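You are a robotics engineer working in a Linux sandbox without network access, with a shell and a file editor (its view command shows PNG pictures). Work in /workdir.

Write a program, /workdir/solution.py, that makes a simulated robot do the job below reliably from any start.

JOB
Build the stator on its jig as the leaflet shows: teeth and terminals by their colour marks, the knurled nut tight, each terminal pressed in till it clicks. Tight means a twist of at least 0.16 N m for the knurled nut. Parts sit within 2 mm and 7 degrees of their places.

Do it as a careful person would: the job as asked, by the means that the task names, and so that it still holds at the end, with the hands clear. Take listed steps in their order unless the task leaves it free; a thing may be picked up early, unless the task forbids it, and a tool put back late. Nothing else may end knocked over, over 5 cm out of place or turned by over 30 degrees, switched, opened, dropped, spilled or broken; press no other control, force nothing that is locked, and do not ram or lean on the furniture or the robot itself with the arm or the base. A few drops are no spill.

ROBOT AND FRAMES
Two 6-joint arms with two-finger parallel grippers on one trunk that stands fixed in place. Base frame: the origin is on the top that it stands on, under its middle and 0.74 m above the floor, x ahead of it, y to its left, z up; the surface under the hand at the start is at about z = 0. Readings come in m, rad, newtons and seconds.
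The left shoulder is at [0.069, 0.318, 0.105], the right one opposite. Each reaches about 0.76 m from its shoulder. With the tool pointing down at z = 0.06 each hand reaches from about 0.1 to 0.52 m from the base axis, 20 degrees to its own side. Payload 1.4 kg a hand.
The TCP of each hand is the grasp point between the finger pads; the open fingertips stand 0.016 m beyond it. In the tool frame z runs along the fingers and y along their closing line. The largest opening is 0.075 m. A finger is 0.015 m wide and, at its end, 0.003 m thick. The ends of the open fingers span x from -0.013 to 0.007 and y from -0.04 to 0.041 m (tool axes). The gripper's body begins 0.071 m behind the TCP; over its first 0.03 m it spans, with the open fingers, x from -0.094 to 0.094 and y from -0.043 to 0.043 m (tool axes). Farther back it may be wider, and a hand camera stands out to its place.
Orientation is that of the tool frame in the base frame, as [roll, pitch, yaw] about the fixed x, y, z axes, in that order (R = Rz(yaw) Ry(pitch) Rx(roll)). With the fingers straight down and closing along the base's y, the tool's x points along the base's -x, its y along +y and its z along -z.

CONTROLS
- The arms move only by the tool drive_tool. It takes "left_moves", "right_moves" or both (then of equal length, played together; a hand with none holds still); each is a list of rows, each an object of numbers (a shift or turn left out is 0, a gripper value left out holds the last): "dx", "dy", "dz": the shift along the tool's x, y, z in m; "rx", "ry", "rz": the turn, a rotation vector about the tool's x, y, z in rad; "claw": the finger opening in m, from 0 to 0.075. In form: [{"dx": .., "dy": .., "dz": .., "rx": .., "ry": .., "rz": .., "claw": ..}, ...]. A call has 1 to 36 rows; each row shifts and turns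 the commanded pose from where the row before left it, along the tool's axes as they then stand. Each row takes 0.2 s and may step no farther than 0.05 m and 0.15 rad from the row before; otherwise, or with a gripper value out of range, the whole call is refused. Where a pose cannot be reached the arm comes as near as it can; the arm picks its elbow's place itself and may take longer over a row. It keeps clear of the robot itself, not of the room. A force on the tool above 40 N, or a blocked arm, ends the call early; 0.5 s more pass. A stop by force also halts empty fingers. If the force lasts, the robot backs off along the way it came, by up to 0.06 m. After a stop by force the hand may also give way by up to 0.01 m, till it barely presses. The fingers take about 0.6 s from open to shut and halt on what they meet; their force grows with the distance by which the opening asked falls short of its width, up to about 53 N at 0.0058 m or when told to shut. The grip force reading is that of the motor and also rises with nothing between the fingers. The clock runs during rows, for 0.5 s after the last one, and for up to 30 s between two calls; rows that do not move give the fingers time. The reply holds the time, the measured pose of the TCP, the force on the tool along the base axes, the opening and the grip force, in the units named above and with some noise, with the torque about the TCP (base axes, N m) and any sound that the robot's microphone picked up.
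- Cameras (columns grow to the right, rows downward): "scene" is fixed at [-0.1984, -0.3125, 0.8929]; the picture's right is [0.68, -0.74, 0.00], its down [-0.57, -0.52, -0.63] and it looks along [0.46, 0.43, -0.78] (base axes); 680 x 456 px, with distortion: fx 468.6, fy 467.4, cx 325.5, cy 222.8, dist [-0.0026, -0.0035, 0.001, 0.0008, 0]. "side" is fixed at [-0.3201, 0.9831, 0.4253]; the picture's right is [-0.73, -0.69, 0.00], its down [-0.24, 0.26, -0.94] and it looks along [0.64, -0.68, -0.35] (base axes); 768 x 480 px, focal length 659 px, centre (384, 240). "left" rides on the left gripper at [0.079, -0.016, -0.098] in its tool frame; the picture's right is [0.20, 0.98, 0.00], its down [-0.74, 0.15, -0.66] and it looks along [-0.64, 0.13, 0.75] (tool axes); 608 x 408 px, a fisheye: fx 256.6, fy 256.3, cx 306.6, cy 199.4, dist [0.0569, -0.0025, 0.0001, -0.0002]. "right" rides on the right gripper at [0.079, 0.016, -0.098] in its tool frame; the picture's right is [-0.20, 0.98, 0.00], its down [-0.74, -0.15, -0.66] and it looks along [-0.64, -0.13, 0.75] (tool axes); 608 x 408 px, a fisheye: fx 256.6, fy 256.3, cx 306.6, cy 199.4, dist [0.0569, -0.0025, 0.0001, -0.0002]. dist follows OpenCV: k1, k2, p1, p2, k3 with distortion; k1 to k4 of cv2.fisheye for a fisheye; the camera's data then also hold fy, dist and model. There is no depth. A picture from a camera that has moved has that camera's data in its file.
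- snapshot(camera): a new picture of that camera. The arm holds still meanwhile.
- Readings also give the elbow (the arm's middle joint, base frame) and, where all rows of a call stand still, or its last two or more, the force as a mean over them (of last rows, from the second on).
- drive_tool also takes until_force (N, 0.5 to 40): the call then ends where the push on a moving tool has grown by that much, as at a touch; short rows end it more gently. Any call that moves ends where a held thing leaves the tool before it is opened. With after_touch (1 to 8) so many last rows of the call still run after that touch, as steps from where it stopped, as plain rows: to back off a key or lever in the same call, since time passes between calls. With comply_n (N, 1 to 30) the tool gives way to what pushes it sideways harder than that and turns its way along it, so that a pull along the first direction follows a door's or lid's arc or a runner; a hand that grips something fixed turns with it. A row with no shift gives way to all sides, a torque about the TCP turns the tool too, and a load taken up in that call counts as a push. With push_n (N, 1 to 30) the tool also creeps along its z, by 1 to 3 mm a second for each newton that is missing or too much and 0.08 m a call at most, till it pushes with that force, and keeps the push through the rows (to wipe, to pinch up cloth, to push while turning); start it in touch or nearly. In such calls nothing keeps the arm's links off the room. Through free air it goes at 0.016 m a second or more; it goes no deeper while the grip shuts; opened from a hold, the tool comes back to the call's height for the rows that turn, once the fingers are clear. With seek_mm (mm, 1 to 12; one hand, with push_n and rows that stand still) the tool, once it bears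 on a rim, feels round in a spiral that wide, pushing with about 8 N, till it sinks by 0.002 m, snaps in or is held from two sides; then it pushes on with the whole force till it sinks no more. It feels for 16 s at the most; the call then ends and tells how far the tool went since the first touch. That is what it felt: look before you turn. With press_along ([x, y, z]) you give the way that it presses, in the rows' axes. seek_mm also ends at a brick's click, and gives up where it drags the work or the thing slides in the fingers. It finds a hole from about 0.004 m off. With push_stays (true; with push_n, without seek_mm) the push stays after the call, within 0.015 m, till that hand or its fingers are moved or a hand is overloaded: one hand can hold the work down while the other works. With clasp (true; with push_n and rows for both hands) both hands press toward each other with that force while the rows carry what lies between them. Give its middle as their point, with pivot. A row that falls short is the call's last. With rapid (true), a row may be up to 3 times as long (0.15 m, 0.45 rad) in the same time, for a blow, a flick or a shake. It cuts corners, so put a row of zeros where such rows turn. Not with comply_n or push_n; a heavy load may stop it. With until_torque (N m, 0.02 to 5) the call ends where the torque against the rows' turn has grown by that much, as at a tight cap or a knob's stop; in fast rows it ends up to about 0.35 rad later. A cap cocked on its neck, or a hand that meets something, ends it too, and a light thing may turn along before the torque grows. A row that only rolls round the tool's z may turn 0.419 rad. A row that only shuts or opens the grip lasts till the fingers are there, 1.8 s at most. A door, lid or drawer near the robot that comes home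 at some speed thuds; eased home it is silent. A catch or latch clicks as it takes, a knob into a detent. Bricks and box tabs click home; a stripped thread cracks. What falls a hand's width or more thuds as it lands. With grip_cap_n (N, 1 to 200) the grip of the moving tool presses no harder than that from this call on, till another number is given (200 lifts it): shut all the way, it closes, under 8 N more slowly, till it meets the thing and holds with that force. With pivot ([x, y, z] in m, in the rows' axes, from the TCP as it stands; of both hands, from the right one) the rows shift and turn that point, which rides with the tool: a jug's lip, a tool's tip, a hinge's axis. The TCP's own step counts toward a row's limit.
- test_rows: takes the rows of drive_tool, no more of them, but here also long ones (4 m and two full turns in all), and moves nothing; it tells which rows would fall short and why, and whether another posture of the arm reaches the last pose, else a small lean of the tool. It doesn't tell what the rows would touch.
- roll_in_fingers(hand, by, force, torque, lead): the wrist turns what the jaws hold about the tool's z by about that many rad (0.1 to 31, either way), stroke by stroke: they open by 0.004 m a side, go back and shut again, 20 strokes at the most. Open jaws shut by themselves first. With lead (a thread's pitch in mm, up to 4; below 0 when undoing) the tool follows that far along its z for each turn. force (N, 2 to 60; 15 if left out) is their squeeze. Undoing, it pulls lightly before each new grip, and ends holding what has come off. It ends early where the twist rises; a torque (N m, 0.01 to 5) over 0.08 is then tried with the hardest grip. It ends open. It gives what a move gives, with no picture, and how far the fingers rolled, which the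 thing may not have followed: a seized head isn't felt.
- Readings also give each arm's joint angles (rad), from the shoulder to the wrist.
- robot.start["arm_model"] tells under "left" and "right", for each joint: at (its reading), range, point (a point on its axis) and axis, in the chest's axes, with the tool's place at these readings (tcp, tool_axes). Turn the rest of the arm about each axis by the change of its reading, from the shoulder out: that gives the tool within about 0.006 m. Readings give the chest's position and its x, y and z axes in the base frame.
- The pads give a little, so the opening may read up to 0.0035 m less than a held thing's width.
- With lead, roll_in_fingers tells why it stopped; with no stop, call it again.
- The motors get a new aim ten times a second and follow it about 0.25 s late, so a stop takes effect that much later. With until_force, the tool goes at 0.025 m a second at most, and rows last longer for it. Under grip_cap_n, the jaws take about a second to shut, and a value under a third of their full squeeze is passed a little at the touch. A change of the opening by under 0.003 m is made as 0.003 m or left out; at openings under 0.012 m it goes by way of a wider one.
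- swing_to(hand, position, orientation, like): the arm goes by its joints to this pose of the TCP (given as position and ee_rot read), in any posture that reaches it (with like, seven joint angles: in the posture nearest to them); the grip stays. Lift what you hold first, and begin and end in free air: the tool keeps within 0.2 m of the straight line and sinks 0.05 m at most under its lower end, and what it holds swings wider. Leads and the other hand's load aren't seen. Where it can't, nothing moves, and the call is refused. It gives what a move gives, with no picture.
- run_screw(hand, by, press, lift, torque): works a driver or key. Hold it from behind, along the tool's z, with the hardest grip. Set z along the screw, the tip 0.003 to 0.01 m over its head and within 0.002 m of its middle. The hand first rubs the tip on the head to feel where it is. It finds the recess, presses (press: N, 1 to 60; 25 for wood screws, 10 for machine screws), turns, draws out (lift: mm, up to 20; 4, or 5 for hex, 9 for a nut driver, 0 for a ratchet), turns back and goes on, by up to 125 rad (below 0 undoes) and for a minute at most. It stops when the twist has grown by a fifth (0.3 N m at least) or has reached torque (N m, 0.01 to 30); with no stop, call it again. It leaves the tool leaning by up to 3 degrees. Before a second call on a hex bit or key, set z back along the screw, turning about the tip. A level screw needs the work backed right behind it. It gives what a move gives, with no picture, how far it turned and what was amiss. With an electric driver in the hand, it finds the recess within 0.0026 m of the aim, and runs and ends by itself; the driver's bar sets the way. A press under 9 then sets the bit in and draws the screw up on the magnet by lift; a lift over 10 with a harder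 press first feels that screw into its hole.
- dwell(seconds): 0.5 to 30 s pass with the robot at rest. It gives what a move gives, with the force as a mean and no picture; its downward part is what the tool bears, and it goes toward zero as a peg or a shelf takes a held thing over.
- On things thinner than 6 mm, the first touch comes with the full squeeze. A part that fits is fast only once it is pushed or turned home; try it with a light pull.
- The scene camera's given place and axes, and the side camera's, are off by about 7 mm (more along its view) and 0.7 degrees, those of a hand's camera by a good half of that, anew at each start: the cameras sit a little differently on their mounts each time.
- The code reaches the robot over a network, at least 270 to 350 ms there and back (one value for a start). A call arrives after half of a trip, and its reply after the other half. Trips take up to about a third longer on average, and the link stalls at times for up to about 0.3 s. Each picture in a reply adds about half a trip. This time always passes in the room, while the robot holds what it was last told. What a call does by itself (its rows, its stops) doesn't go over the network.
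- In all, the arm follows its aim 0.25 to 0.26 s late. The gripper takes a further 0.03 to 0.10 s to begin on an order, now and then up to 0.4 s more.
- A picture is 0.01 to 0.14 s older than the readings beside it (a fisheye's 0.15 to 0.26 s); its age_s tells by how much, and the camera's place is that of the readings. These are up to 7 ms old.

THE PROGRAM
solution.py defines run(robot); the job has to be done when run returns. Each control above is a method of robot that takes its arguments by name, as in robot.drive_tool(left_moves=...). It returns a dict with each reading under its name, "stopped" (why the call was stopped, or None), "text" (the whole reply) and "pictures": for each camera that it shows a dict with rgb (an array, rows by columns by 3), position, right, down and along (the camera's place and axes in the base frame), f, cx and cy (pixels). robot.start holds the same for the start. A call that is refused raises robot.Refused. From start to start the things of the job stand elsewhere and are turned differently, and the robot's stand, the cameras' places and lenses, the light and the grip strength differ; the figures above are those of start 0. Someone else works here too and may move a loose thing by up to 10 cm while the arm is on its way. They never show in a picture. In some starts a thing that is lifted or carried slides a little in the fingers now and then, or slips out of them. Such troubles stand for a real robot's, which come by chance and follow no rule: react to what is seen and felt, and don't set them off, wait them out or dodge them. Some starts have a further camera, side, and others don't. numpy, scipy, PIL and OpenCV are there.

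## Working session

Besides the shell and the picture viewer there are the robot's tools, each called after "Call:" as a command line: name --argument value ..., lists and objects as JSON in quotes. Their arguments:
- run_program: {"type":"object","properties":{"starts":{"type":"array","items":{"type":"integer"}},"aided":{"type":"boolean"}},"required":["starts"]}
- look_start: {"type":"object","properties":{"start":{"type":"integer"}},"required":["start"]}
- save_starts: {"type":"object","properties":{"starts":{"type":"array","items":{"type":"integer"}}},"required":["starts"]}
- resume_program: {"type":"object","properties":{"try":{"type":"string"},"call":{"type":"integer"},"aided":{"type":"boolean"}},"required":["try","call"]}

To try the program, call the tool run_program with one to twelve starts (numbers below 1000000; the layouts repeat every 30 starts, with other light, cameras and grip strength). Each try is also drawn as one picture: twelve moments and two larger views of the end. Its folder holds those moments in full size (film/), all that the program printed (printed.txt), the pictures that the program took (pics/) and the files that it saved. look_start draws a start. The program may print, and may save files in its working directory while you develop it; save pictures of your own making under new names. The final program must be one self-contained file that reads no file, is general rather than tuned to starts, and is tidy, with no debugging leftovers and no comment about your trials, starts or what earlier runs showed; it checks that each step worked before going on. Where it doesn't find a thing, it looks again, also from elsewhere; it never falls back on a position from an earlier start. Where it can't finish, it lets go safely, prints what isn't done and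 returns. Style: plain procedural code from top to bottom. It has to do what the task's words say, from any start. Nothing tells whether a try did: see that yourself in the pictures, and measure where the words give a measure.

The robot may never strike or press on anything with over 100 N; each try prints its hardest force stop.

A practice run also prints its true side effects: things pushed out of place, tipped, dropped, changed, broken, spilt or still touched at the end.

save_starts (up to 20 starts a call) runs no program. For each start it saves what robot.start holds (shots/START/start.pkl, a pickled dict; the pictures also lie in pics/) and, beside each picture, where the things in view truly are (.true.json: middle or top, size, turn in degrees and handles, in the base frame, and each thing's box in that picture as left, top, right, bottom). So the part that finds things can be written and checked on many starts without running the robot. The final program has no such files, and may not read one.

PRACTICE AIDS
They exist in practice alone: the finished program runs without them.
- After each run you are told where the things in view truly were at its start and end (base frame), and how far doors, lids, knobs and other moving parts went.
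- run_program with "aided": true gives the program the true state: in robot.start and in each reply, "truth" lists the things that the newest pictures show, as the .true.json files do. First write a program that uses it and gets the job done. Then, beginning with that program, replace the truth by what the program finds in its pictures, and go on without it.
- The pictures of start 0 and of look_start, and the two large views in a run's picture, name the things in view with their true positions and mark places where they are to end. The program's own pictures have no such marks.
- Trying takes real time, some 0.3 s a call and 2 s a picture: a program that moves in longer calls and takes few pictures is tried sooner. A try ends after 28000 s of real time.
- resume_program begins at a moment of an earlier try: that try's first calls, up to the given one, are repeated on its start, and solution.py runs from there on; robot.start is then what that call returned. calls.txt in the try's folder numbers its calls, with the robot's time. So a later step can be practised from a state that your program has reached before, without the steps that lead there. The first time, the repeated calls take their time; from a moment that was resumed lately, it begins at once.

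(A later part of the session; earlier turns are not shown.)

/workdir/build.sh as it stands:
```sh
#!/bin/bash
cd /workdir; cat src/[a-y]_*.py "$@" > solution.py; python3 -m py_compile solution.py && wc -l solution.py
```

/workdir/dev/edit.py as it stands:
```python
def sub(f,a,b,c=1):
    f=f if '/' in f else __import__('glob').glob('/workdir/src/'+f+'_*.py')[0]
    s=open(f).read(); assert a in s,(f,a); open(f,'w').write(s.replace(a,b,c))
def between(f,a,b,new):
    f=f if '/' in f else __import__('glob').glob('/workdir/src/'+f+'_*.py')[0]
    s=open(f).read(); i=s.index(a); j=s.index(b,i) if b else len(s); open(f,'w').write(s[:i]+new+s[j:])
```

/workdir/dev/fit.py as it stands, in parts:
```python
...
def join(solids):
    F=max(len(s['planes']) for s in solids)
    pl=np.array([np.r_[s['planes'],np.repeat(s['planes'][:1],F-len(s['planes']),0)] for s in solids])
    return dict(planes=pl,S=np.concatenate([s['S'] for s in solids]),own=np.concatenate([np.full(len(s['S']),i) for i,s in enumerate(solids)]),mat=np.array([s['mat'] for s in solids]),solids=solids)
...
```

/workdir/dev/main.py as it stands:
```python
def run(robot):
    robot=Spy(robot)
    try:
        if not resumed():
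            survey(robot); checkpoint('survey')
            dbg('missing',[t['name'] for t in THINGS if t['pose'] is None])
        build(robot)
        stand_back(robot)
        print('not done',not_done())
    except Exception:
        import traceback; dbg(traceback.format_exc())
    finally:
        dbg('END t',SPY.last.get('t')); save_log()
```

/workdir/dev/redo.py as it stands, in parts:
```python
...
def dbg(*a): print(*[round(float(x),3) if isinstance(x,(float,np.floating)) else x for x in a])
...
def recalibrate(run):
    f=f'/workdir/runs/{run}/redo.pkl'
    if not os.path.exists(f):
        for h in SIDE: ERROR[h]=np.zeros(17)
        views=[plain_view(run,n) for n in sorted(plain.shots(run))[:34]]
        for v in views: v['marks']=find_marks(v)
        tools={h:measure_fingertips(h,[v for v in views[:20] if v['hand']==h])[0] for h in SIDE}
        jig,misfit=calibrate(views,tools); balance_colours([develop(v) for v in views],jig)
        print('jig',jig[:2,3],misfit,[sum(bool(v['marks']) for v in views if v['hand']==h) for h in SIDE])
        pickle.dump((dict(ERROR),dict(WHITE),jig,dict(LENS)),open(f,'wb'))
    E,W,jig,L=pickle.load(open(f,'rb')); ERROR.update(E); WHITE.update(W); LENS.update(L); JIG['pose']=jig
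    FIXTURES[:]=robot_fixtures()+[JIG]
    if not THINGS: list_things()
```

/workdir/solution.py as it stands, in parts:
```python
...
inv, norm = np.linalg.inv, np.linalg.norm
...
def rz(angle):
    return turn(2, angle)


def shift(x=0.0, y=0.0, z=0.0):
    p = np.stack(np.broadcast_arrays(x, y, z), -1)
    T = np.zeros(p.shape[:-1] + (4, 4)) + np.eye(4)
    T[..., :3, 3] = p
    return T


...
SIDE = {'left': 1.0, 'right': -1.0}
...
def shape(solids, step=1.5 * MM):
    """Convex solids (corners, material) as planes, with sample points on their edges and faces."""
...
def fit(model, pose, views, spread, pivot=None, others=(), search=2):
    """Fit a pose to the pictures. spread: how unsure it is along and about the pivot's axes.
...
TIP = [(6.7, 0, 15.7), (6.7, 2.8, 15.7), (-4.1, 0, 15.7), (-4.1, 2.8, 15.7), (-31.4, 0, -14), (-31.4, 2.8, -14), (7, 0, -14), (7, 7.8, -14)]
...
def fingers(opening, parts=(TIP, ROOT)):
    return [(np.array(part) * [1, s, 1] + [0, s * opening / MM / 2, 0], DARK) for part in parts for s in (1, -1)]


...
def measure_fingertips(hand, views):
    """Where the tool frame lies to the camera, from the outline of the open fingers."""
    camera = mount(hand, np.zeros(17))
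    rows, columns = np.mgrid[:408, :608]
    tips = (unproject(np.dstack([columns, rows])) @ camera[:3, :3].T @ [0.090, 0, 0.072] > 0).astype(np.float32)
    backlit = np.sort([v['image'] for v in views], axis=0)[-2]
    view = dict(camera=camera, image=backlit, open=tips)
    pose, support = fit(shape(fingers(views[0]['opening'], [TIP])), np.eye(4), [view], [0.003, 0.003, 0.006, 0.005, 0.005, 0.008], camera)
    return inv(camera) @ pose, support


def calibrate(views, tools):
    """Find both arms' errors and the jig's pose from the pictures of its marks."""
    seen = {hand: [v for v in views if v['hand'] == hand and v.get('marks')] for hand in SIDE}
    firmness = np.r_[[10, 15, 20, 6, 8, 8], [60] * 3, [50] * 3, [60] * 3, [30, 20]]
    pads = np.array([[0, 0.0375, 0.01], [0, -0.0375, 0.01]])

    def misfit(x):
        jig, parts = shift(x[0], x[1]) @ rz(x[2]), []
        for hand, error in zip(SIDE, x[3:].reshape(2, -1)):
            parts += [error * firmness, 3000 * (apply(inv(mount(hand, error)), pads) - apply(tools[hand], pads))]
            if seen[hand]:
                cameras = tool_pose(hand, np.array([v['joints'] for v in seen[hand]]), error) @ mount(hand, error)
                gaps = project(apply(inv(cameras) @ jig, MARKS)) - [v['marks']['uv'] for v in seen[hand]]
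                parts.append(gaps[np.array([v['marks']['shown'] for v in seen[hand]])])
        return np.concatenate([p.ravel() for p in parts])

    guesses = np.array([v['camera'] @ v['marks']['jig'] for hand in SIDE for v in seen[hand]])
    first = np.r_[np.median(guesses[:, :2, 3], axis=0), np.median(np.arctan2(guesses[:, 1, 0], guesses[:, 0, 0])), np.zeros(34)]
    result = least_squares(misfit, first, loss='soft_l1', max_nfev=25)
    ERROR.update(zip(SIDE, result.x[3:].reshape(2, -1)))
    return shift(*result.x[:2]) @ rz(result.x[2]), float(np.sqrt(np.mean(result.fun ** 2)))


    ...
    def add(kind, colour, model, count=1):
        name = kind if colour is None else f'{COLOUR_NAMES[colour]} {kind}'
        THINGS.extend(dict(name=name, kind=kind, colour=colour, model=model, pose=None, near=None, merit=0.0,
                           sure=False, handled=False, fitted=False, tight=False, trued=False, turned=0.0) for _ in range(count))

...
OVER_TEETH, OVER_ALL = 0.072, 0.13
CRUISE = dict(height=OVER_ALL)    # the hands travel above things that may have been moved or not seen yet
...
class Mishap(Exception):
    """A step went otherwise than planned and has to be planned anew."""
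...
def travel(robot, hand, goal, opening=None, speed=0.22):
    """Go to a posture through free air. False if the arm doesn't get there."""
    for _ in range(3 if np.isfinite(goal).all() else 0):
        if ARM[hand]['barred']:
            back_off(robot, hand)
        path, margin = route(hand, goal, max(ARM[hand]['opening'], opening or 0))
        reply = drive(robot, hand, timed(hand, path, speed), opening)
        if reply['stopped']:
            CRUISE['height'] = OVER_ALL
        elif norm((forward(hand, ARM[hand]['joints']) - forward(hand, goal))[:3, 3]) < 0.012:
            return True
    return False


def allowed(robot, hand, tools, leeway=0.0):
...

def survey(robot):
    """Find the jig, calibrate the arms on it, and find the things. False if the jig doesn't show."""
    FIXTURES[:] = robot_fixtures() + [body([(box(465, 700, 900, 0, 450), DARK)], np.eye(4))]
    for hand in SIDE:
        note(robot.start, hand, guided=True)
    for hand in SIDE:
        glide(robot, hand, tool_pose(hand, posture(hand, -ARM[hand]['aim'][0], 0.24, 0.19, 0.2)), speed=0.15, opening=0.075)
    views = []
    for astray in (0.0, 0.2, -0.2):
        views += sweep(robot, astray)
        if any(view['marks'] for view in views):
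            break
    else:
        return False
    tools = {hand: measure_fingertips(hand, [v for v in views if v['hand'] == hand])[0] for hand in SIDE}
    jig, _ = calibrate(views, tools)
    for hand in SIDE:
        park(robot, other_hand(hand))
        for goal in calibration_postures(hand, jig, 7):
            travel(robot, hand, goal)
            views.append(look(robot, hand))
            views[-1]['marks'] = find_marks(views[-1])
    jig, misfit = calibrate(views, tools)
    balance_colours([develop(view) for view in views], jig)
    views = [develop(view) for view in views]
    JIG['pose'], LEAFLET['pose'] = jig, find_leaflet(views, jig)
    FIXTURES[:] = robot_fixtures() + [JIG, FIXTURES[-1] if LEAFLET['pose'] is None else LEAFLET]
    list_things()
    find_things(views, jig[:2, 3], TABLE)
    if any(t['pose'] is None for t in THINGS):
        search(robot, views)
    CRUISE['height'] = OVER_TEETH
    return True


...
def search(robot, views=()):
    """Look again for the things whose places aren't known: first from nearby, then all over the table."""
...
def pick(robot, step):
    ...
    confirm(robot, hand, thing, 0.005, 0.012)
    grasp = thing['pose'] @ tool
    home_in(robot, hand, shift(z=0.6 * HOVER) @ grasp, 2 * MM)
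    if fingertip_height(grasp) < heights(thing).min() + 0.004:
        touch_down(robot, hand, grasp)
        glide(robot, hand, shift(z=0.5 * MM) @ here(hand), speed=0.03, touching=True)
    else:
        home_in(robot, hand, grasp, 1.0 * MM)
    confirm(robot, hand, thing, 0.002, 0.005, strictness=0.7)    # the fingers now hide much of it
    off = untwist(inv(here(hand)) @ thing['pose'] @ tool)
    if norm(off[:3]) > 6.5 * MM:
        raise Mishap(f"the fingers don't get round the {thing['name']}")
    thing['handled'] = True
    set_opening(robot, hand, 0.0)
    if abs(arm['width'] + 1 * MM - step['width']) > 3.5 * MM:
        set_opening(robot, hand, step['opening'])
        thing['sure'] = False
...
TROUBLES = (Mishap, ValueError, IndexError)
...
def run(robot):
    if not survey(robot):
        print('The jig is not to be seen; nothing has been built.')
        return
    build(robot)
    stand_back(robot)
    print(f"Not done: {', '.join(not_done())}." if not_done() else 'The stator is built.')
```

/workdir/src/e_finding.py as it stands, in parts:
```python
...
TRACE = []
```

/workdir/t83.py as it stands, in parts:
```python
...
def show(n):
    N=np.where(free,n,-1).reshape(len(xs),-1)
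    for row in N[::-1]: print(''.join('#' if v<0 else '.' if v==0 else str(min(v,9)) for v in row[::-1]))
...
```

```bash
cd /workdir && cat > /tmp/s.py <<'E'
import glob,re
for f in sorted(glob.glob('/workdir/runs/0[34]*/debug.txt')):
    L=open(f).read().split('\n')
    for i,l in enumerate(L):
        if 'slipped' in l:
            plan=next((x for x in L[i::-1] if 'PLAN' in x),''); s=next((x for x in L[i:] if ' search ' in x),'')
            prev=[x for x in L[max(0,i-6):i] if 'call' not in x][-1:]
            print(f.split('/')[-2],l.split(']')[0],' '.join(plan.split()[2:8]),'| after',' '.join(prev[0].split()[1:3]) if prev else '','|',s.split('search')[-1].replace('array','').replace('np.float64','')[:70])
E
python3 /tmp/s.py; cat /tmp/a.out /tmp/b.out | grep -v "BAD centring" | cut -c1-200
```

```text
032_start6 [195 left red tooth [ 0.368 -0.26 | after shut 0.016 |  [('red tooth', ([ 0.37 , -0.263,  0.01 ]), (0.62))]
032_start7 [342 right blue tooth [ 0.286 -0.406 | after load 0 |  [('blue tooth', ([ 0.294, -0.393,  0.017]), (1.0))]
032_start8 [261 right yellow tooth [ 0.342 -0.104 | after load 0 |  [('yellow tooth', ([ 0.336, -0.104,  0.012]), (0.93))]
034_start31 [538 left nut [ 0.159 -0.101 0.012] | after load 0 |  [('nut', ([ 0.141, -0.117,  0.011]), (0.59))]
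034_start36 [407 left yellow tooth [0.22 0.103 0.015] | after shut 0.024 |  [('yellow tooth', ([0.218, 0.101, 0.012]), (0.87))]
034_start36 [1235 right blue tooth [ 0.384 -0.286 | after load 0 |  [('blue tooth', ([ 0.388, -0.253,  0.01 ]), (0.73))]
034_start38 [793 right blue terminal [ 0.142 -0.297 | after shut 0.009 |  [('blue terminal', ([ 0.139, -0.293,  0.006]), (1.17))]
038_start36 [100 right red tooth [ 0.406 -0.314 | after shut 0.012 |  [('red tooth', ([ 0.405, -0.314,  0.03 ]), (0.77))]
038_start36 [526 right mandrel [ 0.332 -0.049 0.042] | after load 0 |  [('mandrel', ([ 0.323, -0.095,  0.042]), (0.93))]
038_start36 [549 right mandrel [ 0.323 -0.095 0.042] | after load 0 |  [('mandrel', ([ 0.38 , -0.135,  0.041]), (0.56))]
038_start39 [251 left yellow tooth [0.142 0.377 0.031] | after shut 0.012 |  [('yellow tooth', ([0.141, 0.377, 0.032]), (0.89))]
038_start39 [367 left blue tooth [0.421 0.238 0.031] | after load 0 |  [('blue tooth', ([0.402, 0.286, 0.011]), (0.77))]
038_start47 [153 left red tooth [0.107 0.161 0.031] | after load 0 |  [('red tooth', ([0.178, 0.17 , 0.011]), (0.67))]
038_start47 [182 left red tooth [0.177 0.173 0.011] | after load 0 |  [('red tooth', ([0.212, 0.518, 0.009]), (0.91))]
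038_start47 [529 left sleeve [0.353 0.44 0.013] up | after load 1 |  [('sleeve', ([0.35 , 0.426, 0.013]), (0.71))]
038_start55 [151 left red tooth [ 0.047 -0.104 | after load 0 |  [('red tooth', False, (0.76))]
042_start36 [259 right yellow tooth [ 0.129 -0.131 | after load 0 |  [('yellow tooth', ([ 0.09 , -0.183,  0.011]), (1.01))]
042_start61 [327 left blue tooth [ 0.146 -0.035 | after shut 0.012 |  [('blue tooth', ([ 0.146, -0.032,  0.031]), (0.82))]
042_start76 [212 left red tooth [0.145 0.231 0.031] | after load 0 |  [('red tooth', ([0.181, 0.203, 0.012]), (0.77))]
042_start76 [359 right red tooth [0.161 0.187 0.013] | after load 0 |  [('red tooth', ([0.149, 0.176, 0.012]), (0.81))]
042_start80 [179 right red tooth [ 0.347 -0.288 | after shut 0.012 |  [('red tooth', ([ 0.361, -0.314,  0.014]), (0.89))]
042_start80 [298 left yellow tooth [0.45 0.028 0.03 | after load 0 |  [('yellow tooth', ([0.4  , 0.088, 0.007]), (0.82))]
047_start49 [341 right yellow tooth [ 0.131 -0.585 | after shut 0.022 |  [('yellow tooth', ([ 0.134, -0.585,  0.009]), (0.76))]
047_start56 [250 left yellow tooth [0.173 0.444 0.031] | after shut 0.012 |  [('yellow tooth', ([0.17 , 0.446, 0.031]), (0.98))]
00_009_0 9 s missing [] low [] []
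   trays [([0.27, 0.03], 1.23), ([0.26, 0.43], 1.29), ([0.28, -0.13], 0.98)]
00_010_0 9 s missing [] low [] []
   trays [([0.27, 0.03], 1.24), ([0.26, 0.43], 1.29), ([0.28, -0.14], 1.1)]
```

```bash
cd /workdir && cat > /tmp/e3.py <<'E'
exec(open('/workdir/dev/edit.py').read())
sub('i','strictness=0.7)','strictness=0.55)')
sub('d','''    pose, support = fit(shape(fingers(views[0]['opening'], [TIP])), np.eye(4), [view], [0.003, 0.003, 0.006, 0.005, 0.005, 0.008], camera)
    return inv(camera) @ pose, support''','''    pose, _ = fit(shape(fingers(views[0]['opening'], [TIP])), np.eye(4), [view], [0.003, 0.003, 0.006, 0.005, 0.005, 0.008], camera)
    return inv(camera) @ pose''')
sub('d','''    return shift(*result.x[:2]) @ rz(result.x[2]), float(np.sqrt(np.mean(result.fun ** 2)))''','''    dbg('jig', result.x[:3], np.sqrt(np.mean(result.fun ** 2)))
    return shift(*result.x[:2]) @ rz(result.x[2])''')
sub('g','''if v['hand'] == hand])[0] for hand in SIDE}
    jig, _ = calibrate(views, tools)''','''if v['hand'] == hand]) for hand in SIDE}
    jig = calibrate(views, tools)''')
sub('g','''    jig, misfit = calibrate(views, tools)
    dbg('jig', jig[:2, 3], misfit)
''','''    jig = calibrate(views, tools)
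''')
sub('g','''find the things. False if the jig doesn't show."""''','''find the things."""''')
sub('g','''    else:
        return False
''','''    else:
        raise Mishap('the jig is not to be seen')
''')
sub('g','''    CRUISE['height'] = OVER_TEETH
    return True
''','''    CRUISE['height'] = OVER_TEETH
''')
sub('l','''    if not survey(robot):
        print('The jig is not to be seen; nothing has been built.')
        return
''','''    try:
        survey(robot)
    except TROUBLES as trouble:
        print(f'Nothing has been built: {trouble}.')
        return
''')
E
python3 /tmp/e3.py
sed -i "s/views\[:20\] if v\['hand'\]==h\])\[0\]/views[:20] if v['hand']==h])/; s/jig,misfit=calibrate(views,tools);/jig=calibrate(views,tools); misfit=0;/" dev/redo.py
cat > final.sh <<'E'
#!/bin/bash
cd /workdir
python3 - <<'P'
import glob, re
text = '\n'.join(open(f).read() for f in sorted(glob.glob('src/[a-y]_*.py')))
lines = [l for l in text.split('\n') if not re.search(r'^\s*(dbg\(|checkpoint\(|SPY\.|TRACE|if .*: dbg\()|# dev$', l)]
text = re.sub(r'\n+(# -{20,} .*)\n+', r'\n\n\n\1\n\n', '\n'.join(lines))
text = re.sub(r'\n{4,}', '\n\n\n', text).strip() + '\n'
open('solution.py', 'w').write(text)
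P
python3 -m py_compile solution.py && wc -l solution.py; grep -nE 'dbg|SPY|TRACE|checkpoint|truth' solution.py; true
E
./final.sh; head -12 solution.py; awk 'length>150' solution.py | wc -l; cat > dev/unused.py <<'E'
import ast,collections
src=open('/workdir/solution.py').read(); tree=ast.parse(src)
loads=collections.Counter(n.id for n in ast.walk(tree) if isinstance(n,ast.Name) and isinstance(n.ctx,ast.Load))
top=set()
for n in tree.body:
    if isinstance(n,(ast.FunctionDef,ast.ClassDef)): top.add(n.name)
    if isinstance(n,ast.Assign): top|={m.id for t in n.targets for m in ast.walk(t) if isinstance(m,ast.Name)}
    if isinstance(n,(ast.Import,ast.ImportFrom)): top|={a.asname or a.name for a in n.names}
print('unused globals',[t for t in top if not loads[t]])
import builtins
for f in ast.walk(tree):
    if isinstance(f,ast.FunctionDef):
        st={n.id for n in ast.walk(f) if isinstance(n,ast.Name) and isinstance(n.ctx,ast.Store)}|{a.arg for n in ast.walk(f) if isinstance(n,ast.arguments) for a in n.args+n.kwonlyargs+[x for x in (n.vararg,n.kwarg) if x]}
        ld={n.id for n in ast.walk(f) if isinstance(n,ast.Name) and isinstance(n.ctx,ast.Load)}
        inner={n.name for n in ast.walk(f) if isinstance(n,(ast.FunctionDef,ast.ExceptHandler))}
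        if st-ld-{'_'}: print(f.name,'unused',st-ld-{'_'})
        if f in tree.body and ld-st-top-inner-set(dir(builtins)): print(f.name,'undefined',ld-st-top-inner-set(dir(builtins)))
E
python3 dev/unused.py; sleep 150; cat /tmp/a.out /tmp/b.out | grep -v "BAD centring" | paste - - | cut -c1-230
```

```text
2283 solution.py
import cv2
import numpy as np
from scipy.linalg import block_diag
from scipy.optimize import least_squares
from scipy.spatial import ConvexHull
from scipy.spatial.transform import Rotation

inv, norm = np.linalg.inv, np.linalg.norm
MM = 0.001


# ---------------------------------------------------------------- poses (4 x 4, may be stacked)
4
unused globals ['run']
travel unused {'margin'}
00_009_0 9 s missing [] low [] []	   trays [([0.27, 0.03], 1.23), ([0.26, 0.43], 1.29), ([0.28, -0.13], 0.98)]
00_013_0 9 s missing [] low [] []	   trays [([0.27, 0.03], 1.25), ([0.26, 0.43], 1.3), ([0.28, -0.13], 0.95)]
01_013_1 10 s missing [] low [] []	   trays [([0.25, 0.03], 1.2), ([0.25, 0.43], 1.29), ([0.26, -0.13], 1.03)]
02_010_2 10 s missing [] low [] []	   trays [([0.24, 0.23], 1.22), ([0.26, -0.17], 1.28), ([0.28, -0.34], 0.87)]
03_008_3 15 s missing [] low [] []	   trays [([0.25, -0.17], 1.17), ([0.25, 0.23], 1.27), ([0.27, -0.34], 0.97)]
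04_008_4 12 s missing [] low [] []	   trays [([0.29, 0.04], 1.28), ([0.27, -0.37], 1.24), ([0.29, -0.54], 0.96)]
05_013_5 10 s missing [] low [] []	   trays [([0.26, 0.02], 1.27), ([0.26, -0.38], 1.3), ([0.26, -0.55], 0.95)]
06_032_6 13 s missing [] low [] [('yellow terminal', [0.191, -0.6, 0.024], np.True_, 0.7)]	   trays [([0.21, -0.02], 1.21), ([0.21, -0.43], 1.23), ([0.2, -0.64], 1.03)]
07_032_7 11 s missing [] low [] []	   trays [([0.25, 0.02], 1.24), ([0.2, -0.35], 1.23), ([0.25, -0.55], 0.91)]
08_032_8 15 s missing [] low [] []	   trays [([0.25, 0.22], 1.28), ([0.24, -0.18], 1.14), ([0.25, -0.34], 0.85)]
10_009_10 11 s missing [] low [] []	   trays [([0.26, 0.43], 1.29), ([0.25, 0.03], 1.24), ([0.26, -0.14], 0.95)]
11_033_11 10 s missing [] low [] []	   trays [([0.26, 0.18], 1.3), ([0.27, -0.22], 1.23), ([0.28, -0.39], 0.94)]
13_009_13 14 s missing [] low [] []	   trays [([0.26, 0.23], 1.31), ([0.26, -0.18], 1.27), ([0.27, -0.34], 1.03)]
15_009_15 13 s missing [] low [] []	   trays [([0.25, -0.38], 1.29), ([0.26, 0.02], 1.17), ([0.25, -0.55], 0.93)]
17_009_17 12 s missing [] low [] []	   trays [([0.26, 0.23], 1.29), ([0.25, -0.18], 1.26), ([0.26, -0.34], 0.91)]
19_009_19 14 s missing [] low [] []	   trays [([0.26, 0.03], 1.26), ([0.27, -0.39], 1.18), ([0.28, -0.54], 1.02)]
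21_033_21 10 s missing [] low [] []	   trays [([0.26, 0.23], 1.28), ([0.25, -0.18], 1.22), ([0.26, -0.34], 1.0)]
23_033_23 12 s missing [] low [] []	   trays [([0.26, -0.38], 1.29), ([0.26, 0.03], 1.16), ([0.27, -0.54], 1.05)]
00_010_0 9 s missing [] low [] []	   trays [([0.27, 0.03], 1.24), ([0.26, 0.43], 1.29), ([0.28, -0.14], 1.1)]
01_008_1 10 s missing [] low [] []	   trays [([0.25, 0.43], 1.29), ([0.25, 0.03], 1.14), ([0.26, -0.14], 1.07)]
02_009_2 10 s missing [] low [] []	   trays [([0.24, 0.23], 1.15), ([0.26, -0.17], 1.27), ([0.28, -0.34], 0.86)]
   YAW yellow wound tooth [0.134, 0.163, 0.031] 11.660642158709777	02_013_2 10 s missing [] low [] []
   trays [([0.24, 0.23], 1.26), ([0.26, -0.17], 1.26), ([0.28, -0.34], 0.89)]	03_032_3 12 s missing [] low [] []
   trays [([0.26, 0.23], 1.24), ([0.26, -0.17], 1.26), ([0.27, -0.34], 0.95)]	04_032_4 12 s missing [] low [] []
   trays [([0.29, 0.04], 1.23), ([0.27, -0.37], 1.27), ([0.29, -0.54], 0.99)]	06_008_6 14 s missing [] low [] [('yellow terminal', [0.191, -0.6, 0.024], np.True_, 0.83)]
   trays [([0.21, -0.02], 1.21), ([0.21, -0.43], 1.24), ([0.2, -0.63], 1.01)]	07_009_7 11 s missing [] low [] []
   trays [([0.25, 0.02], 1.23), ([0.2, -0.35], 1.27), ([0.25, -0.55], 0.92)]	08_009_8 14 s missing [] low [] []
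   trays [([0.25, 0.22], 1.23), ([0.24, -0.18], 1.17), ([0.25, -0.35], 0.91)]	09_013_9 11 s missing [] low [] []
   trays [([0.24, 0.43], 1.28), ([0.25, 0.02], 1.16), ([0.26, -0.14], 1.05)]	10_032_10 10 s missing [] low [] []
   trays [([0.26, 0.43], 1.29), ([0.25, 0.03], 1.27), ([0.26, -0.14], 0.98)]	12_009_12 13 s missing [] low [('yellow tooth', 0.59)] []
   trays [([0.26, 0.43], 1.32), ([0.21, 0.02], 1.05), ([0.26, -0.14], 0.92)]	14_009_14 12 s missing [] low [] []
   trays [([0.25, 0.13], 1.27), ([0.23, -0.25], 1.27), ([0.29, -0.44], 0.87)]	16_009_16 12 s missing [] low [] []
   trays [([0.27, 0.44], 1.29), ([0.26, 0.02], 1.17), ([0.27, -0.15], 0.92)]	18_033_18 10 s missing [] low [] []
   trays [([0.25, 0.33], 1.29), ([0.26, -0.07], 1.19), ([0.27, -0.24], 1.01)]	20_033_20 11 s missing [] low [] []
   trays [([0.27, -0.09], 1.2), ([0.25, 0.33], 1.29), ([0.25, -0.24], 0.95)]	22_033_22 11 s missing [] low [] []
   trays [([0.25, 0.13], 1.26), ([0.26, -0.27], 1.23), ([0.27, -0.44], 0.91)]	24_033_24 11 s missing [] low [] []
   trays [([0.25, -0.38], 1.29), ([0.25, 0.03], 1.28), ([0.26, -0.54], 1.0)]	
```

```bash
cd /workdir && ./build.sh dev/spy.py dev/main.py; rm -rf src_b049; cp -r src src_b049; grep -c dbg solution.py
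```

```text
2396 solution.py
38
```

Call:
run_program --starts '[148,132,104,125,111,108]'

```text
start 148: the program ran to its end; ended at 1551 s after 871 calls; force stops 0; side effects: none; picture: runs/049_start148/film.png
truly, at the start (base frame, m): red wound tooth middle [0.413, 0.001, 0.031], turned -65.0 degrees; red wound tooth middle [0.444, 0.135, 0.031], turned -159.0 degrees; yellow wound tooth middle [0.13, 0.025, 0.031], turned 103.0 degrees; yellow wound tooth middle [0.197, 0.472, 0.031], turned -64.0 degrees; blue wound tooth middle [0.355, -0.016, 0.031], turned 48.0 degrees; blue wound tooth middle [0.354, 0.39, 0.031], turned 15.0 degrees; red wound tooth middle [0.514, 0.255, 0.031], turned -63.0 degrees; red wound tooth middle [0.089, -0.161, 0.031], turned -106.0 degrees; yellow wound tooth middle [0.536, 0.305, 0.031], turned 135.0 degrees; yellow wound tooth middle [0.157, 0.07, 0.031], turned 154.0 degrees; blue wound tooth middle [0.427, 0.189, 0.031], turned 12.0 degrees; blue wound tooth middle [0.369, -0.114, 0.012], turned -126.0 degrees; stator sleeve middle [0.339, 0.56, 0.015], turned -45.0 degrees; centring mandrel middle [0.383, 0.303, 0.041], turned 52.0 degrees; connection board middle [0.42, -0.097, 0.008], turned -88.0 degrees; knurled nut middle [0.433, -0.185, 0.01], turned 158.0 degrees
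truly, at the end (base frame, m): red wound tooth middle [0.319, 0.096, 0.046], turned -45.0 degrees; red wound tooth middle [0.301, 0.085, 0.046], turned -74.0 degrees; yellow wound tooth middle [0.25, 0.115, 0.046], turned -165.0 degrees; blue wound tooth middle [0.26, 0.096, 0.046], turned -135.0 degrees; blue wound tooth middle [0.3, 0.165, 0.046], turned 75.0 degrees; red wound tooth middle [0.261, 0.155, 0.046], turned 135.0 degrees; red wound tooth middle [0.279, 0.165, 0.046], turned 105.0 degrees; yellow wound tooth middle [0.33, 0.136, 0.046], turned 14.0 degrees; yellow wound tooth middle [0.25, 0.136, 0.046], turned 165.0 degrees; blue wound tooth middle [0.319, 0.154, 0.046], turned 43.0 degrees; blue wound tooth middle [0.279, 0.085, 0.046], turned -104.0 degrees; stator sleeve middle [0.29, 0.125, 0.039], turned -90.0 degrees; centring mandrel middle [0.289, 0.126, 0.065], turned 25.0 degrees; connection board middle [0.29, 0.125, 0.084], turned -90.0 degrees; knurled nut middle [0.289, 0.126, 0.102], turned 110.0 degrees; red terminal middle [0.255, 0.125, 0.096], turned -142.0 degrees
the right arm would meet the robot, carrying the red tooth that way
not done []

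start 132: the program ran to its end; ended at 1648 s after 946 calls; force stops 0; side effects: none; picture: runs/049_start132/film.png
truly, at the start (base frame, m): red wound tooth middle [0.108, 0.128, 0.031], turned -28.0 degrees; red wound tooth middle [0.143, 0.209, 0.031], turned -82.0 degrees; yellow wound tooth middle [0.45, -0.156, 0.031], turned -13.0 degrees; yellow wound tooth middle [0.417, 0.313, 0.031], turned -85.0 degrees; blue wound tooth middle [0.277, 0.119, 0.031], turned 24.0 degrees; blue wound tooth middle [0.435, 0.361, 0.031], turned -78.0 degrees; red wound tooth middle [0.153, 0.319, 0.031], turned -42.0 degrees; red wound tooth middle [0.352, 0.123, 0.031], turned -32.0 degrees; yellow wound tooth middle [0.094, 0.509, 0.031], turned -115.0 degrees; yellow wound tooth middle [0.407, 0.143, 0.031], turned -19.0 degrees; blue wound tooth middle [0.351, 0.385, 0.031], turned -65.0 degrees; blue wound tooth middle [0.13, 0.047, 0.01], turned 77.0 degrees; stator sleeve middle [0.436, 0.644, 0.015], turned 163.0 degrees; centring mandrel middle [0.447, 0.246, 0.041], turned -14.0 degrees; connection board middle [0.404, -0.009, 0.008], turned -57.0 degrees; knurled nut middle [0.388, -0.122, 0.01], turned 13.0 degrees
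truly, at the end (base frame, m): red wound tooth middle [0.279, 0.265, 0.046], turned 105.0 degrees; red wound tooth middle [0.301, 0.186, 0.046], turned -75.0 degrees; yellow wound tooth middle [0.25, 0.236, 0.046], turned 165.0 degrees; yellow wound tooth middle [0.25, 0.214, 0.046], turned -165.0 degrees; blue wound tooth middle [0.301, 0.265, 0.046], turned 75.0 degrees; blue wound tooth middle [0.28, 0.185, 0.046], turned -105.0 degrees; red wound tooth middle [0.261, 0.255, 0.046], turned 135.0 degrees; red wound tooth middle [0.319, 0.196, 0.046], turned -45.0 degrees; yellow wound tooth middle [0.33, 0.235, 0.046], turned 15.0 degrees; yellow wound tooth middle [0.329, 0.214, 0.046], turned -15.0 degrees; blue wound tooth middle [0.261, 0.196, 0.046], turned -135.0 degrees; blue wound tooth middle [0.319, 0.254, 0.046], turned 45.0 degrees; stator sleeve middle [0.29, 0.226, 0.039], turned -92.0 degrees; centring mandrel middle [0.29, 0.226, 0.065], turned 14.0 degrees; connection board middle [0.291, 0.226, 0.084], turned -89.0 degrees; knurled nut middle [0.29, 0.226, 0.102], turned 11.0 degrees
not done []

start 104: the program ran to its end; ended at 1796 s after 992 calls; force stops 0; side effects: none; picture: runs/049_start104/film.png
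truly, at the start (base frame, m): red wound tooth middle [0.338, -0.285, 0.031], turned 168.0 degrees; red wound tooth middle [0.092, 0.0, 0.031], turned -85.0 degrees; yellow wound tooth middle [0.252, -0.547, 0.031], turned 158.0 degrees; yellow wound tooth middle [0.471, 0.238, 0.031], turned -139.0 degrees; blue wound tooth middle [0.39, -0.088, 0.031], turned -122.0 degrees; blue wound tooth middle [0.244, 0.025, 0.031], turned -66.0 degrees; red wound tooth middle [0.427, 0.003, 0.031], turned -136.0 degrees; red wound tooth middle [0.11, -0.148, 0.031], turned -108.0 degrees; yellow wound tooth middle [0.078, 0.114, 0.031], turned 124.0 degrees; yellow wound tooth middle [0.447, -0.137, 0.031], turned -87.0 degrees; blue wound tooth middle [0.564, 0.167, 0.031], turned -80.0 degrees; blue wound tooth middle [0.322, -0.241, 0.011], turned -180.0 degrees; stator sleeve middle [0.28, 0.364, 0.015], turned -157.0 degrees; centring mandrel middle [0.396, 0.137, 0.041], turned 53.0 degrees; connection board middle [0.459, -0.437, 0.008], turned -159.0 degrees; knurled nut middle [0.346, -0.352, 0.01], turned 51.0 degrees
truly, at the end (base frame, m): red wound tooth middle [0.3, -0.115, 0.046], turned -75.0 degrees; red wound tooth middle [0.261, -0.046, 0.046], turned 134.0 degrees; yellow wound tooth middle [0.33, -0.086, 0.046], turned -16.0 degrees; yellow wound tooth middle [0.25, -0.064, 0.046], turned 165.0 degrees; blue wound tooth middle [0.28, -0.115, 0.046], turned -105.0 degrees; blue wound tooth middle [0.26, -0.104, 0.046], turned -135.0 degrees; red wound tooth middle [0.279, -0.035, 0.046], turned 105.0 degrees; red wound tooth middle [0.319, -0.104, 0.046], turned -45.0 degrees; yellow wound tooth middle [0.25, -0.086, 0.046], turned -165.0 degrees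; yellow wound tooth middle [0.33, -0.065, 0.046], turned 14.0 degrees; blue wound tooth middle [0.301, -0.035, 0.046], turned 75.0 degrees; blue wound tooth middle [0.319, -0.046, 0.046], turned 45.0 degrees; stator sleeve middle [0.289, -0.075, 0.039], turned 92.0 degrees; centring mandrel middle [0.29, -0.074, 0.065], turned 30.0 degrees; connection board middle [0.291, -0.075, 0.084], turned -90.0 degrees; knurled nut middle [0.29, -0.074, 0.102], turned -160.0 degrees
the yellow tooth has slipped out of the fingers
the blue terminal isn't where it was seen
not done []

start 125: the program ran to its end; ended at 1535 s after 880 calls; force stops 0; side effects: none; picture: runs/049_start125/film.png
truly, at the start (base frame, m): red wound tooth middle [0.42, -0.154, 0.031], turned -51.0 degrees; red wound tooth middle [0.439, -0.103, 0.031], turned -154.0 degrees; yellow wound tooth middle [0.434, -0.522, 0.031], turned -176.0 degrees; yellow wound tooth middle [0.116, -0.158, 0.031], turned -47.0 degrees; blue wound tooth middle [0.099, -0.539, 0.031], turned -144.0 degrees; blue wound tooth middle [0.438, -0.208, 0.031], turned -92.0 degrees; red wound tooth middle [0.17, -0.206, 0.031], turned -89.0 degrees; red wound tooth middle [0.36, -0.315, 0.031], turned 54.0 degrees; yellow wound tooth middle [0.166, -0.004, 0.031], turned 128.0 degrees; yellow wound tooth middle [0.168, -0.254, 0.031], turned -161.0 degrees; blue wound tooth middle [0.124, -0.091, 0.031], turned 64.0 degrees; blue wound tooth middle [0.586, -0.428, 0.031], turned -171.0 degrees; stator sleeve middle [0.428, 0.232, 0.015], turned 124.0 degrees; centring mandrel middle [0.406, -0.014, 0.041], turned 86.0 degrees; connection board middle [0.409, -0.416, 0.008], turned -85.0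 degrees; knurled nut middle [0.349, -0.521, 0.01], turned 35.0 degrees
truly, at the end (base frame, m): red wound tooth middle [0.319, -0.205, 0.046], turned -45.0 degrees; red wound tooth middle [0.261, -0.146, 0.046], turned 134.0 degrees; yellow wound tooth middle [0.25, -0.186, 0.046], turned -165.0 degrees; yellow wound tooth middle [0.25, -0.165, 0.046], turned 165.0 degrees; blue wound tooth middle [0.319, -0.146, 0.046], turned 45.0 degrees; blue wound tooth middle [0.279, -0.215, 0.046], turned -105.0 degrees; red wound tooth middle [0.301, -0.215, 0.046], turned -75.0 degrees; red wound tooth middle [0.279, -0.135, 0.046], turned 105.0 degrees; yellow wound tooth middle [0.33, -0.164, 0.046], turned 15.0 degrees; yellow wound tooth middle [0.33, -0.186, 0.046], turned -15.0 degrees; blue wound tooth middle [0.261, -0.204, 0.046], turned -135.0 degrees; blue wound tooth middle [0.3, -0.136, 0.046], turned 75.0 degrees; stator sleeve middle [0.29, -0.176, 0.039], turned 90.0 degrees; centring mandrel middle [0.29, -0.175, 0.065], turned 151.0 degrees; connection board middle [0.29, -0.175, 0.084], turned -90.0 degrees; knurled nut middle [0.29, -0.175, 0.102], turned 13.0 degrees
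not done []

start 111: the program ran to its end; ended at 1551 s after 843 calls; force stops 0; side effects: none; picture: runs/049_start111/film.png
truly, at the start (base frame, m): red wound tooth middle [0.201, -0.381, 0.031], turned 11.0 degrees; red wound tooth middle [0.163, 0.192, 0.031], turned -140.0 degrees; yellow wound tooth middle [0.078, -0.143, 0.031], turned -97.0 degrees; yellow wound tooth middle [0.37, 0.311, 0.031], turned 95.0 degrees; blue wound tooth middle [0.482, -0.336, 0.031], turned -77.0 degrees; blue wound tooth middle [0.16, 0.092, 0.031], turned 119.0 degrees; red wound tooth middle [0.382, 0.225, 0.031], turned -98.0 degrees; red wound tooth middle [0.117, -0.078, 0.031], turned 71.0 degrees; yellow wound tooth middle [0.104, 0.094, 0.031], turned -89.0 degrees; yellow wound tooth middle [0.348, -0.21, 0.031], turned 120.0 degrees; blue wound tooth middle [0.435, 0.354, 0.031], turned -160.0 degrees; blue wound tooth middle [0.423, 0.019, 0.031], turned 164.0 degrees; stator sleeve middle [0.252, 0.428, 0.015], turned 66.0 degrees; centring mandrel middle [0.429, 0.131, 0.041], turned -93.0 degrees; connection board middle [0.433, -0.227, 0.008], turned 180.0 degrees; knurled nut middle [0.408, -0.356, 0.01], turned 115.0 degrees
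truly, at the end (base frame, m): red wound tooth middle [0.279, 0.065, 0.046], turned 105.0 degrees; red wound tooth middle [0.319, -0.004, 0.046], turned -45.0 degrees; yellow wound tooth middle [0.33, 0.015, 0.046], turned -15.0 degrees; yellow wound tooth middle [0.33, 0.036, 0.046], turned 15.0 degrees; blue wound tooth middle [0.279, -0.015, 0.046], turned -105.0 degrees; blue wound tooth middle [0.301, 0.065, 0.046], turned 74.0 degrees; red wound tooth middle [0.261, 0.054, 0.046], turned 135.0 degrees; red wound tooth middle [0.301, -0.014, 0.046], turned -74.0 degrees; yellow wound tooth middle [0.25, 0.036, 0.046], turned 165.0 degrees; yellow wound tooth middle [0.25, 0.014, 0.046], turned -165.0 degrees; blue wound tooth middle [0.261, -0.004, 0.046], turned -135.0 degrees; blue wound tooth middle [0.319, 0.054, 0.046], turned 44.0 degrees; stator sleeve middle [0.29, 0.026, 0.039], turned -91.0 degrees; centring mandrel middle [0.29, 0.025, 0.065], turned -119.0 degrees; connection board middle [0.29, 0.025, 0.084], turned -90.0 degrees; knurled nut middle [0.29, 0.025, 0.102], turned 70.0 degrees
the red terminal isn't where it was seen
not done []

start 108: the program ran to its end; ended at 4676 s after 2346 calls; force stops 0; side effects: none; picture: runs/049_start108/film.png
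truly, at the start (base frame, m): red wound tooth middle [0.388, 0.063, 0.031], turned 54.0 degrees; red wound tooth middle [0.363, 0.366, 0.031], turned -165.0 degrees; yellow wound tooth middle [0.202, -0.245, 0.031], turned -98.0 degrees; yellow wound tooth middle [0.135, 0.041, 0.031], turned 115.0 degrees; blue wound tooth middle [0.126, -0.007, 0.031], turned -83.0 degrees; blue wound tooth middle [0.17, 0.243, 0.031], turned 126.0 degrees; red wound tooth middle [0.361, 0.274, 0.031], turned -129.0 degrees; red wound tooth middle [0.385, -0.335, 0.031], turned 137.0 degrees; yellow wound tooth middle [0.459, 0.447, 0.031], turned -103.0 degrees; yellow wound tooth middle [0.429, -0.265, 0.031], turned -146.0 degrees; blue wound tooth middle [0.459, 0.358, 0.031], turned 127.0 degrees; blue wound tooth middle [0.06, -0.168, 0.031], turned 5.0 degrees; stator sleeve middle [0.325, 0.545, 0.015], turned 137.0 degrees; centring mandrel middle [0.435, 0.221, 0.041], turned -120.0 degrees; connection board middle [0.397, -0.062, 0.008], turned 165.0 degrees; knurled nut middle [0.38, -0.244, 0.01], turned -93.0 degrees
truly, at the end (base frame, m): red wound tooth middle [0.279, 0.165, 0.046], turned 105.0 degrees; red wound tooth middle [0.301, 0.085, 0.046], turned -75.0 degrees; yellow wound tooth middle [0.33, 0.114, 0.046], turned -15.0 degrees; yellow wound tooth middle [0.25, 0.115, 0.046], turned -165.0 degrees; blue wound tooth middle [0.301, 0.165, 0.046], turned 74.0 degrees; blue wound tooth middle [0.261, 0.095, 0.046], turned -135.0 degrees; red wound tooth middle [0.261, 0.155, 0.046], turned 135.0 degrees; red wound tooth middle [0.319, 0.096, 0.046], turned -45.0 degrees; yellow wound tooth middle [0.25, 0.136, 0.046], turned 165.0 degrees; yellow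 wound tooth middle [0.33, 0.135, 0.046], turned 15.0 degrees; blue wound tooth middle [0.319, 0.154, 0.046], turned 45.0 degrees; blue wound tooth middle [0.279, 0.085, 0.046], turned -106.0 degrees; stator sleeve middle [0.29, 0.124, 0.039], turned 93.0 degrees; centring mandrel middle [0.291, 0.124, 0.065], turned -123.0 degrees; connection board middle [0.291, 0.125, 0.084], turned -91.0 degrees; knurled nut middle [0.291, 0.124, 0.102], turned 127.0 degrees
the board isn't where it was seen
the blue terminal doesn't sit in its place
no blue terminal is to be seen
no blue terminal is to be seen
no blue terminal is to be seen
no blue terminal is to be seen
no blue terminal is to be seen
no blue terminal is to be seen
no blue terminal is to be seen
no blue terminal is to be seen
no blue terminal is to be seen
no blue terminal is to be seen
no blue terminal is to be seen
no blue terminal is to be seen
no blue terminal is to be seen
no blue terminal is to be seen
no blue terminal is to be seen
no blue terminal is to be seen
no blue terminal is to be seen
no blue terminal is to be seen
no blue terminal is to be seen
no blue terminal is to be seen
no blue terminal is to be seen
no blue terminal is to be seen
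no blue terminal is to be seen
no blue terminal is to be seen
no blue terminal is to be seen
no blue terminal is to be seen
no blue terminal is to be seen
no blue terminal is to be seen
no blue terminal is to be seen
no blue terminal is to be seen
no blue terminal is to be seen
no blue terminal is to be seen
no blue terminal is to be seen
no blue terminal is to be seen
not done ['blue terminal', 'yellow terminal', 'red terminal', 'setting the board true']
```

```bash
cd /workdir; f=runs/049_start108/debug.txt; n=$(grep -n "checkpoint tight" $f | cut -d: -f1); tail -n +$n $f | grep -v "   home" | head -90 | cut -c1-170
```

```text
[745] == checkpoint tight t 1374.4
[746]    travel left 2.0 (-0.7 -0.1 -0.9 | -0.2 -0.1 0.0) [ 3.  0. -6.  3.  4.  2.]
[747] locate 0.847 (0.3 -0.1 0.9 | -0.0 -0.0 -0.1)
[747] board 0.618 (-0.2 0.9 0.1 | 0.0 0.0 0.4) 
[747] ALIGN (np.float64(0.0008958085170174142), np.float64(0.006177302710978184)) 0.004
[748]    travel left 2.0 (-0.5 -0.6 -0.8 | 0.3 -0.2 -0.0) [ 2. -1. -8.  3. -2.  1.]
[749]    travel right 0.1 (-0.8 -2.1 -3.0 | -0.3 -0.1 -0.2) [ 1. -2. -2.  2.  2. -4.]
[750] rivals [0.64 0.59] [0.97 0.95]
[750] inspect blue terminal 0.635 0.973 (-0.4 -3.0 1.8 | -1.1 0.0 -0.0) 
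[751]    travel right 1.0 (4.1 0.4 2.2 | 0.2 0.5 -0.1) [ 4. 12.  2. -4. -1.  4.]
[752] rivals [0.57 0.5 ] [0.92 0.92]
[752] inspect blue terminal 0.571 0.919 (-1.5 -0.3 -0.5 | 0.2 0.1 -0.0) 
[752] votes [[0.64, 0.58], [0.58, 0.45]]
[752] PLAN right blue terminal [ 0.33  -0.4    0.009] lying 0 1.3 FINAL
[753]   call test_rows right {} t None F None w None {'every row is in reach': ''}
[754]   call test_rows right {} t None F None w None {'every row is in reach': ''}
[755]    anchored right (-0.4 -0.1 0.1 | -0.0 -0.0 0.1)
[756]    travel right 1.0 (1.1 0.0 0.5 | 0.2 0.2 0.2) [ 2.  1.  3. -3.  5.  5.]
[757] inspect blue terminal 0.634 0.958 (0.6 2.9 0.8 | 0.6 0.1 -0.0) 
[760] down 0.0 [-0.0007  0.0002  0.0009] [-1.0, 0.1, 0.8]
[761] down 0.003 [-0.0004  0.0012 -0.0008] [-0.9, -0.8, 2.0]
[762] down 0.006 [-0.0004  0.0012 -0.0011] [-4.6, 1.6, 7.8]
[764] inspect blue terminal 0.322 0.881 (-0.4 0.2 1.0 | 0.3 0.1 -0.0) 
[764] grip off (1.4 -1.7 -0.3 | 0.4 0.0 0.1)
[765] shut 0.01 0.012 50.9
[767] load 0 [0.48 0.55] [0.74 0.74] (-0.0 -0.1 0.2 | 0.0 0.0 -0.0)
[768]    travel right 1.0 (0.6 0.3 -4.7 | 0.3 -0.0 0.1) [ 5. -8.  3.  5.  0.  4.]
[769] load 0 [0.57 0.63] [0.76 0.76] (0.0 0.0 0.0 | -0.0 0.0 0.0)
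[769] locate 0.505 (1.3 -1.4 2.8 | -0.1 -0.0 0.1)
[769] board 0.522 (0.1 1.0 0.5 | 0.0 0.0 0.2) 
[771] locate 0.087 (2.6 0.0 0.5 | 0.0 -0.1 -0.1)
[771] board 0.483 (1.8 -1.1 3.9 | -0.0 0.0 0.7) 
[771] over socket 
[774]    at 0.011 (-0.1 0.4 9.1 | 0.1 -0.0 0.0) [0.4, 0.5, 0.0] 
[775]    at 0.008 (0.3 0.4 8.1 | 0.1 -0.1 0.0) [-0.3, -0.7, 1.2] 
[776]    at 0.005 (0.7 1.1 7.0 | 0.5 -0.5 -0.1) [-0.1, 2.2, 1.7] 
[777]    at 0.002 (0.4 -0.1 2.7 | 0.0 -0.6 0.1) [-0.3, 1.1, 1.2] 
[778]    at -0.001 (0.9 0.5 1.7 | 0.3 -0.5 -0.0) [-0.3, 1.1, 1.7] 
[779]    at -0.004 (1.6 0.7 1.4 | 0.6 -0.9 -0.0) [-1.3, -0.2, 3.1] 
[780]    at -0.007 (1.9 0.5 1.4 | 0.9 -1.2 -0.1) [-0.4, -0.8, 3.8] 
[781]    press 5 (0.7 1.1 -0.2 | 0.3 -0.4 0.0) [0.2, 0.8, 3.9] 
[782]    press 10 (0.0 1.9 -2.9 | 0.7 -0.0 0.3) [-0.4, 1.9, 11.1] 
[783]   call drive_tool right {} t 1438.0 F [-1.6, 1.9, 17.1] w 0.01 {'heard': 'snap'}
[783]    press 15 (-0.8 1.3 -5.3 | 0.3 0.3 0.4) [-1.6, 1.9, 17.1] snap
[789] locate 0.165 (1.7 -2.1 4.3 | -0.1 -0.1 -0.1)
[789] board 0.442 (0.9 0.0 0.0 | -0.0 -0.0 -127.4) 
[789] SITS blue terminal 0.233 0.033 967.19 (-2.5 -0.4 -2.6 | 0.1 -1.1 -0.0) 
[791] locate 0.388 (1.3 -2.0 4.8 | -0.1 -0.1 -0.1)
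[791] board 0.414 (0.8 0.4 -0.1 | 0.0 -0.0 -127.7) 
[791] SITS blue terminal 0.178 0.017 265.272 (-1.3 -0.1 -1.3 | 0.0 -0.8 0.0) 
[791] MISHAP the blue terminal doesn't sit in its place
[792]    travel right 4.3 (0.7 -1.3 -0.3 | 0.2 -0.1 -0.1) [-2. -2.  5.  1.  1. -1.]
[793]    travel left 10.0 (-0.0 1.6 2.1 | -0.0 0.3 0.0) [-3.  5. -7.  2. -2. -3.]
[795]    travel left 2.5 (-1.1 -1.0 -1.2 | -0.1 0.1 0.2) [ 3. -1. -5.  6. -0. -1.]
[797]    travel left 2.5 (-1.1 1.0 1.9 | -0.1 -0.0 0.0) [ 0.  3. -4. -0.  0. -4.]
[799]    travel left 10.0 (1.2 -1.8 1.4 | 0.1 0.3 -0.3) [4. 5. 0. 0. 0. 5.]
[800]    travel right 2.0 (-0.9 -0.2 -0.8 | 0.3 -0.2 0.1) [-0. -7.  5. -0. -2.  1.]
[801] search [('blue terminal', False, np.float64(0.97))]
[802]    travel right 2.0 (-1.8 0.6 2.1 | 0.0 0.1 -0.1) [ 2.  3. -0. -3. -1.  2.]
[803]    travel left 2.1 (-0.0 0.6 -1.3 | 0.5 -0.2 0.2) [ 8. -4.  2. -0.  5.  5.]
[805]    travel left 1.9 (-0.4 -0.9 -0.1 | 0.4 0.5 -0.1) [ 6.  5. -4.  5. -2.  5.]
[807]    travel left 3.8 (1.6 0.9 0.1 | -0.3 -0.0 0.1) [ 6. -1.  6.  2.  3.  3.]
[809]    travel left 10.0 (-2.7 0.1 -0.9 | 0.3 -0.2 -0.2) [ 2.  6. -9.  5. -3.  4.]
[811]    travel left 3.9 (2.8 0.1 -0.1 | -0.1 -0.3 -0.0) [ 3. -9.  1.  5. -2.  5.]
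[813]    travel left 3.8 (-2.3 0.4 0.2 | 0.3 0.3 -0.3) [-5.  4. -7.  5. -7.  2.]
[815]    travel left 3.5 (0.2 1.2 0.8 | -0.4 -0.2 0.2) [-3.  0. -2.  1.  0. -1.]
[817]    travel left 3.5 (2.4 -1.8 1.3 | 0.2 0.1 0.2) [ 1. -7. 14. -6. -2.  0.]
[818]    travel right 3.8 (1.4 -0.4 0.4 | -0.0 -0.1 0.0) [-0. -4.  6. -4. -1. -1.]
[820]    travel right 3.8 (-2.6 1.4 1.3 | -0.2 0.2 -0.2) [ 3.  9. -6. -2. -4. -1.]
[822]    travel right 2.9 (-1.4 -1.8 -1.0 | 0.1 -0.1 -0.3) [ -1.   4.  -6.   5.  -2. -10.]
[824]    anchored right (0.1 -0.1 0.1 | 0.0 -0.1 -0.1)
[825]    travel right 2.9 (-0.0 -1.1 0.3 | 0.1 0.2 0.2) [-3.  4. -3.  3.  1.  1.]
[827]    travel right 4.1 (-0.2 0.4 -1.4 | -0.1 -0.3 -0.2) [-2.  1. -8.  6. -1. -2.]
[829]    travel right 4.1 (-0.3 1.6 3.1 | 0.0 0.1 -0.0) [ 4.  3.  2. -5.  1.  3.]
[831]    travel right 3.9 (2.2 -0.4 -2.1 | -0.2 -0.2 -0.3) [-0. -7.  0.  3. -2. -5.]
[833]    travel right 3.9 (0.2 1.0 1.5 | 0.2 0.5 0.5) [ 4.  1. -2.  7.  2.  8.]
[835]    travel right 3.4 (-1.5 0.6 1.5 | -0.3 -0.5 -0.6) [ 4. -2.  4. -5. -4. -2.]
[836] search [('blue terminal', False, np.float64(0.97))]
[836] MISHAP no blue terminal is to be seen
[837]    travel right 3.4 (1.1 -3.3 0.4 | 0.4 0.2 0.5) [-4. -2.  7. -4.  1. -1.]
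[838]    anchored left (-0.4 -0.1 -0.1 | 0.0 -0.1 0.0)
[839]    travel left 3.9 (1.0 0.4 0.3 | -0.0 -0.2 -0.0) [-2. -7.  6. -2.  0. -2.]
[841]    travel left 3.9 (-2.5 -1.0 1.0 | -0.1 0.3 -0.2) [  2.   8. -10.   4.   3.   5.]
[843]    anchored left (0.1 0.1 -0.2 | 0.1 -0.0 0.0)
[844]    travel left 2.5 (0.8 -0.3 -0.8 | -0.1 0.0 0.0) [-4. -3. -1.  1. -0. -4.]
[846]    travel left 2.5 (-1.1 -1.0 1.3 | 0.1 -0.0 -0.0) [-1.  2. -2. -2. -1. -1.]
[847]    travel right 10.0 (-1.0 3.2 1.3 | -0.7 0.1 -0.2) [ 1.  3.  5. -5. -9.  1.]
[848] search [('blue terminal', False, np.float64(0.97))]
[849]    travel right 10.0 (-1.3 -3.5 -2.9 | 0.9 -0.0 -0.2) [ -2.   7. -12.   8.   6.  -5.]
[850]    travel left 3.8 (0.9 1.5 0.2 | 0.0 0.1 0.2) [ -8.   0.  -0.  -1.  -1. -12.]
```

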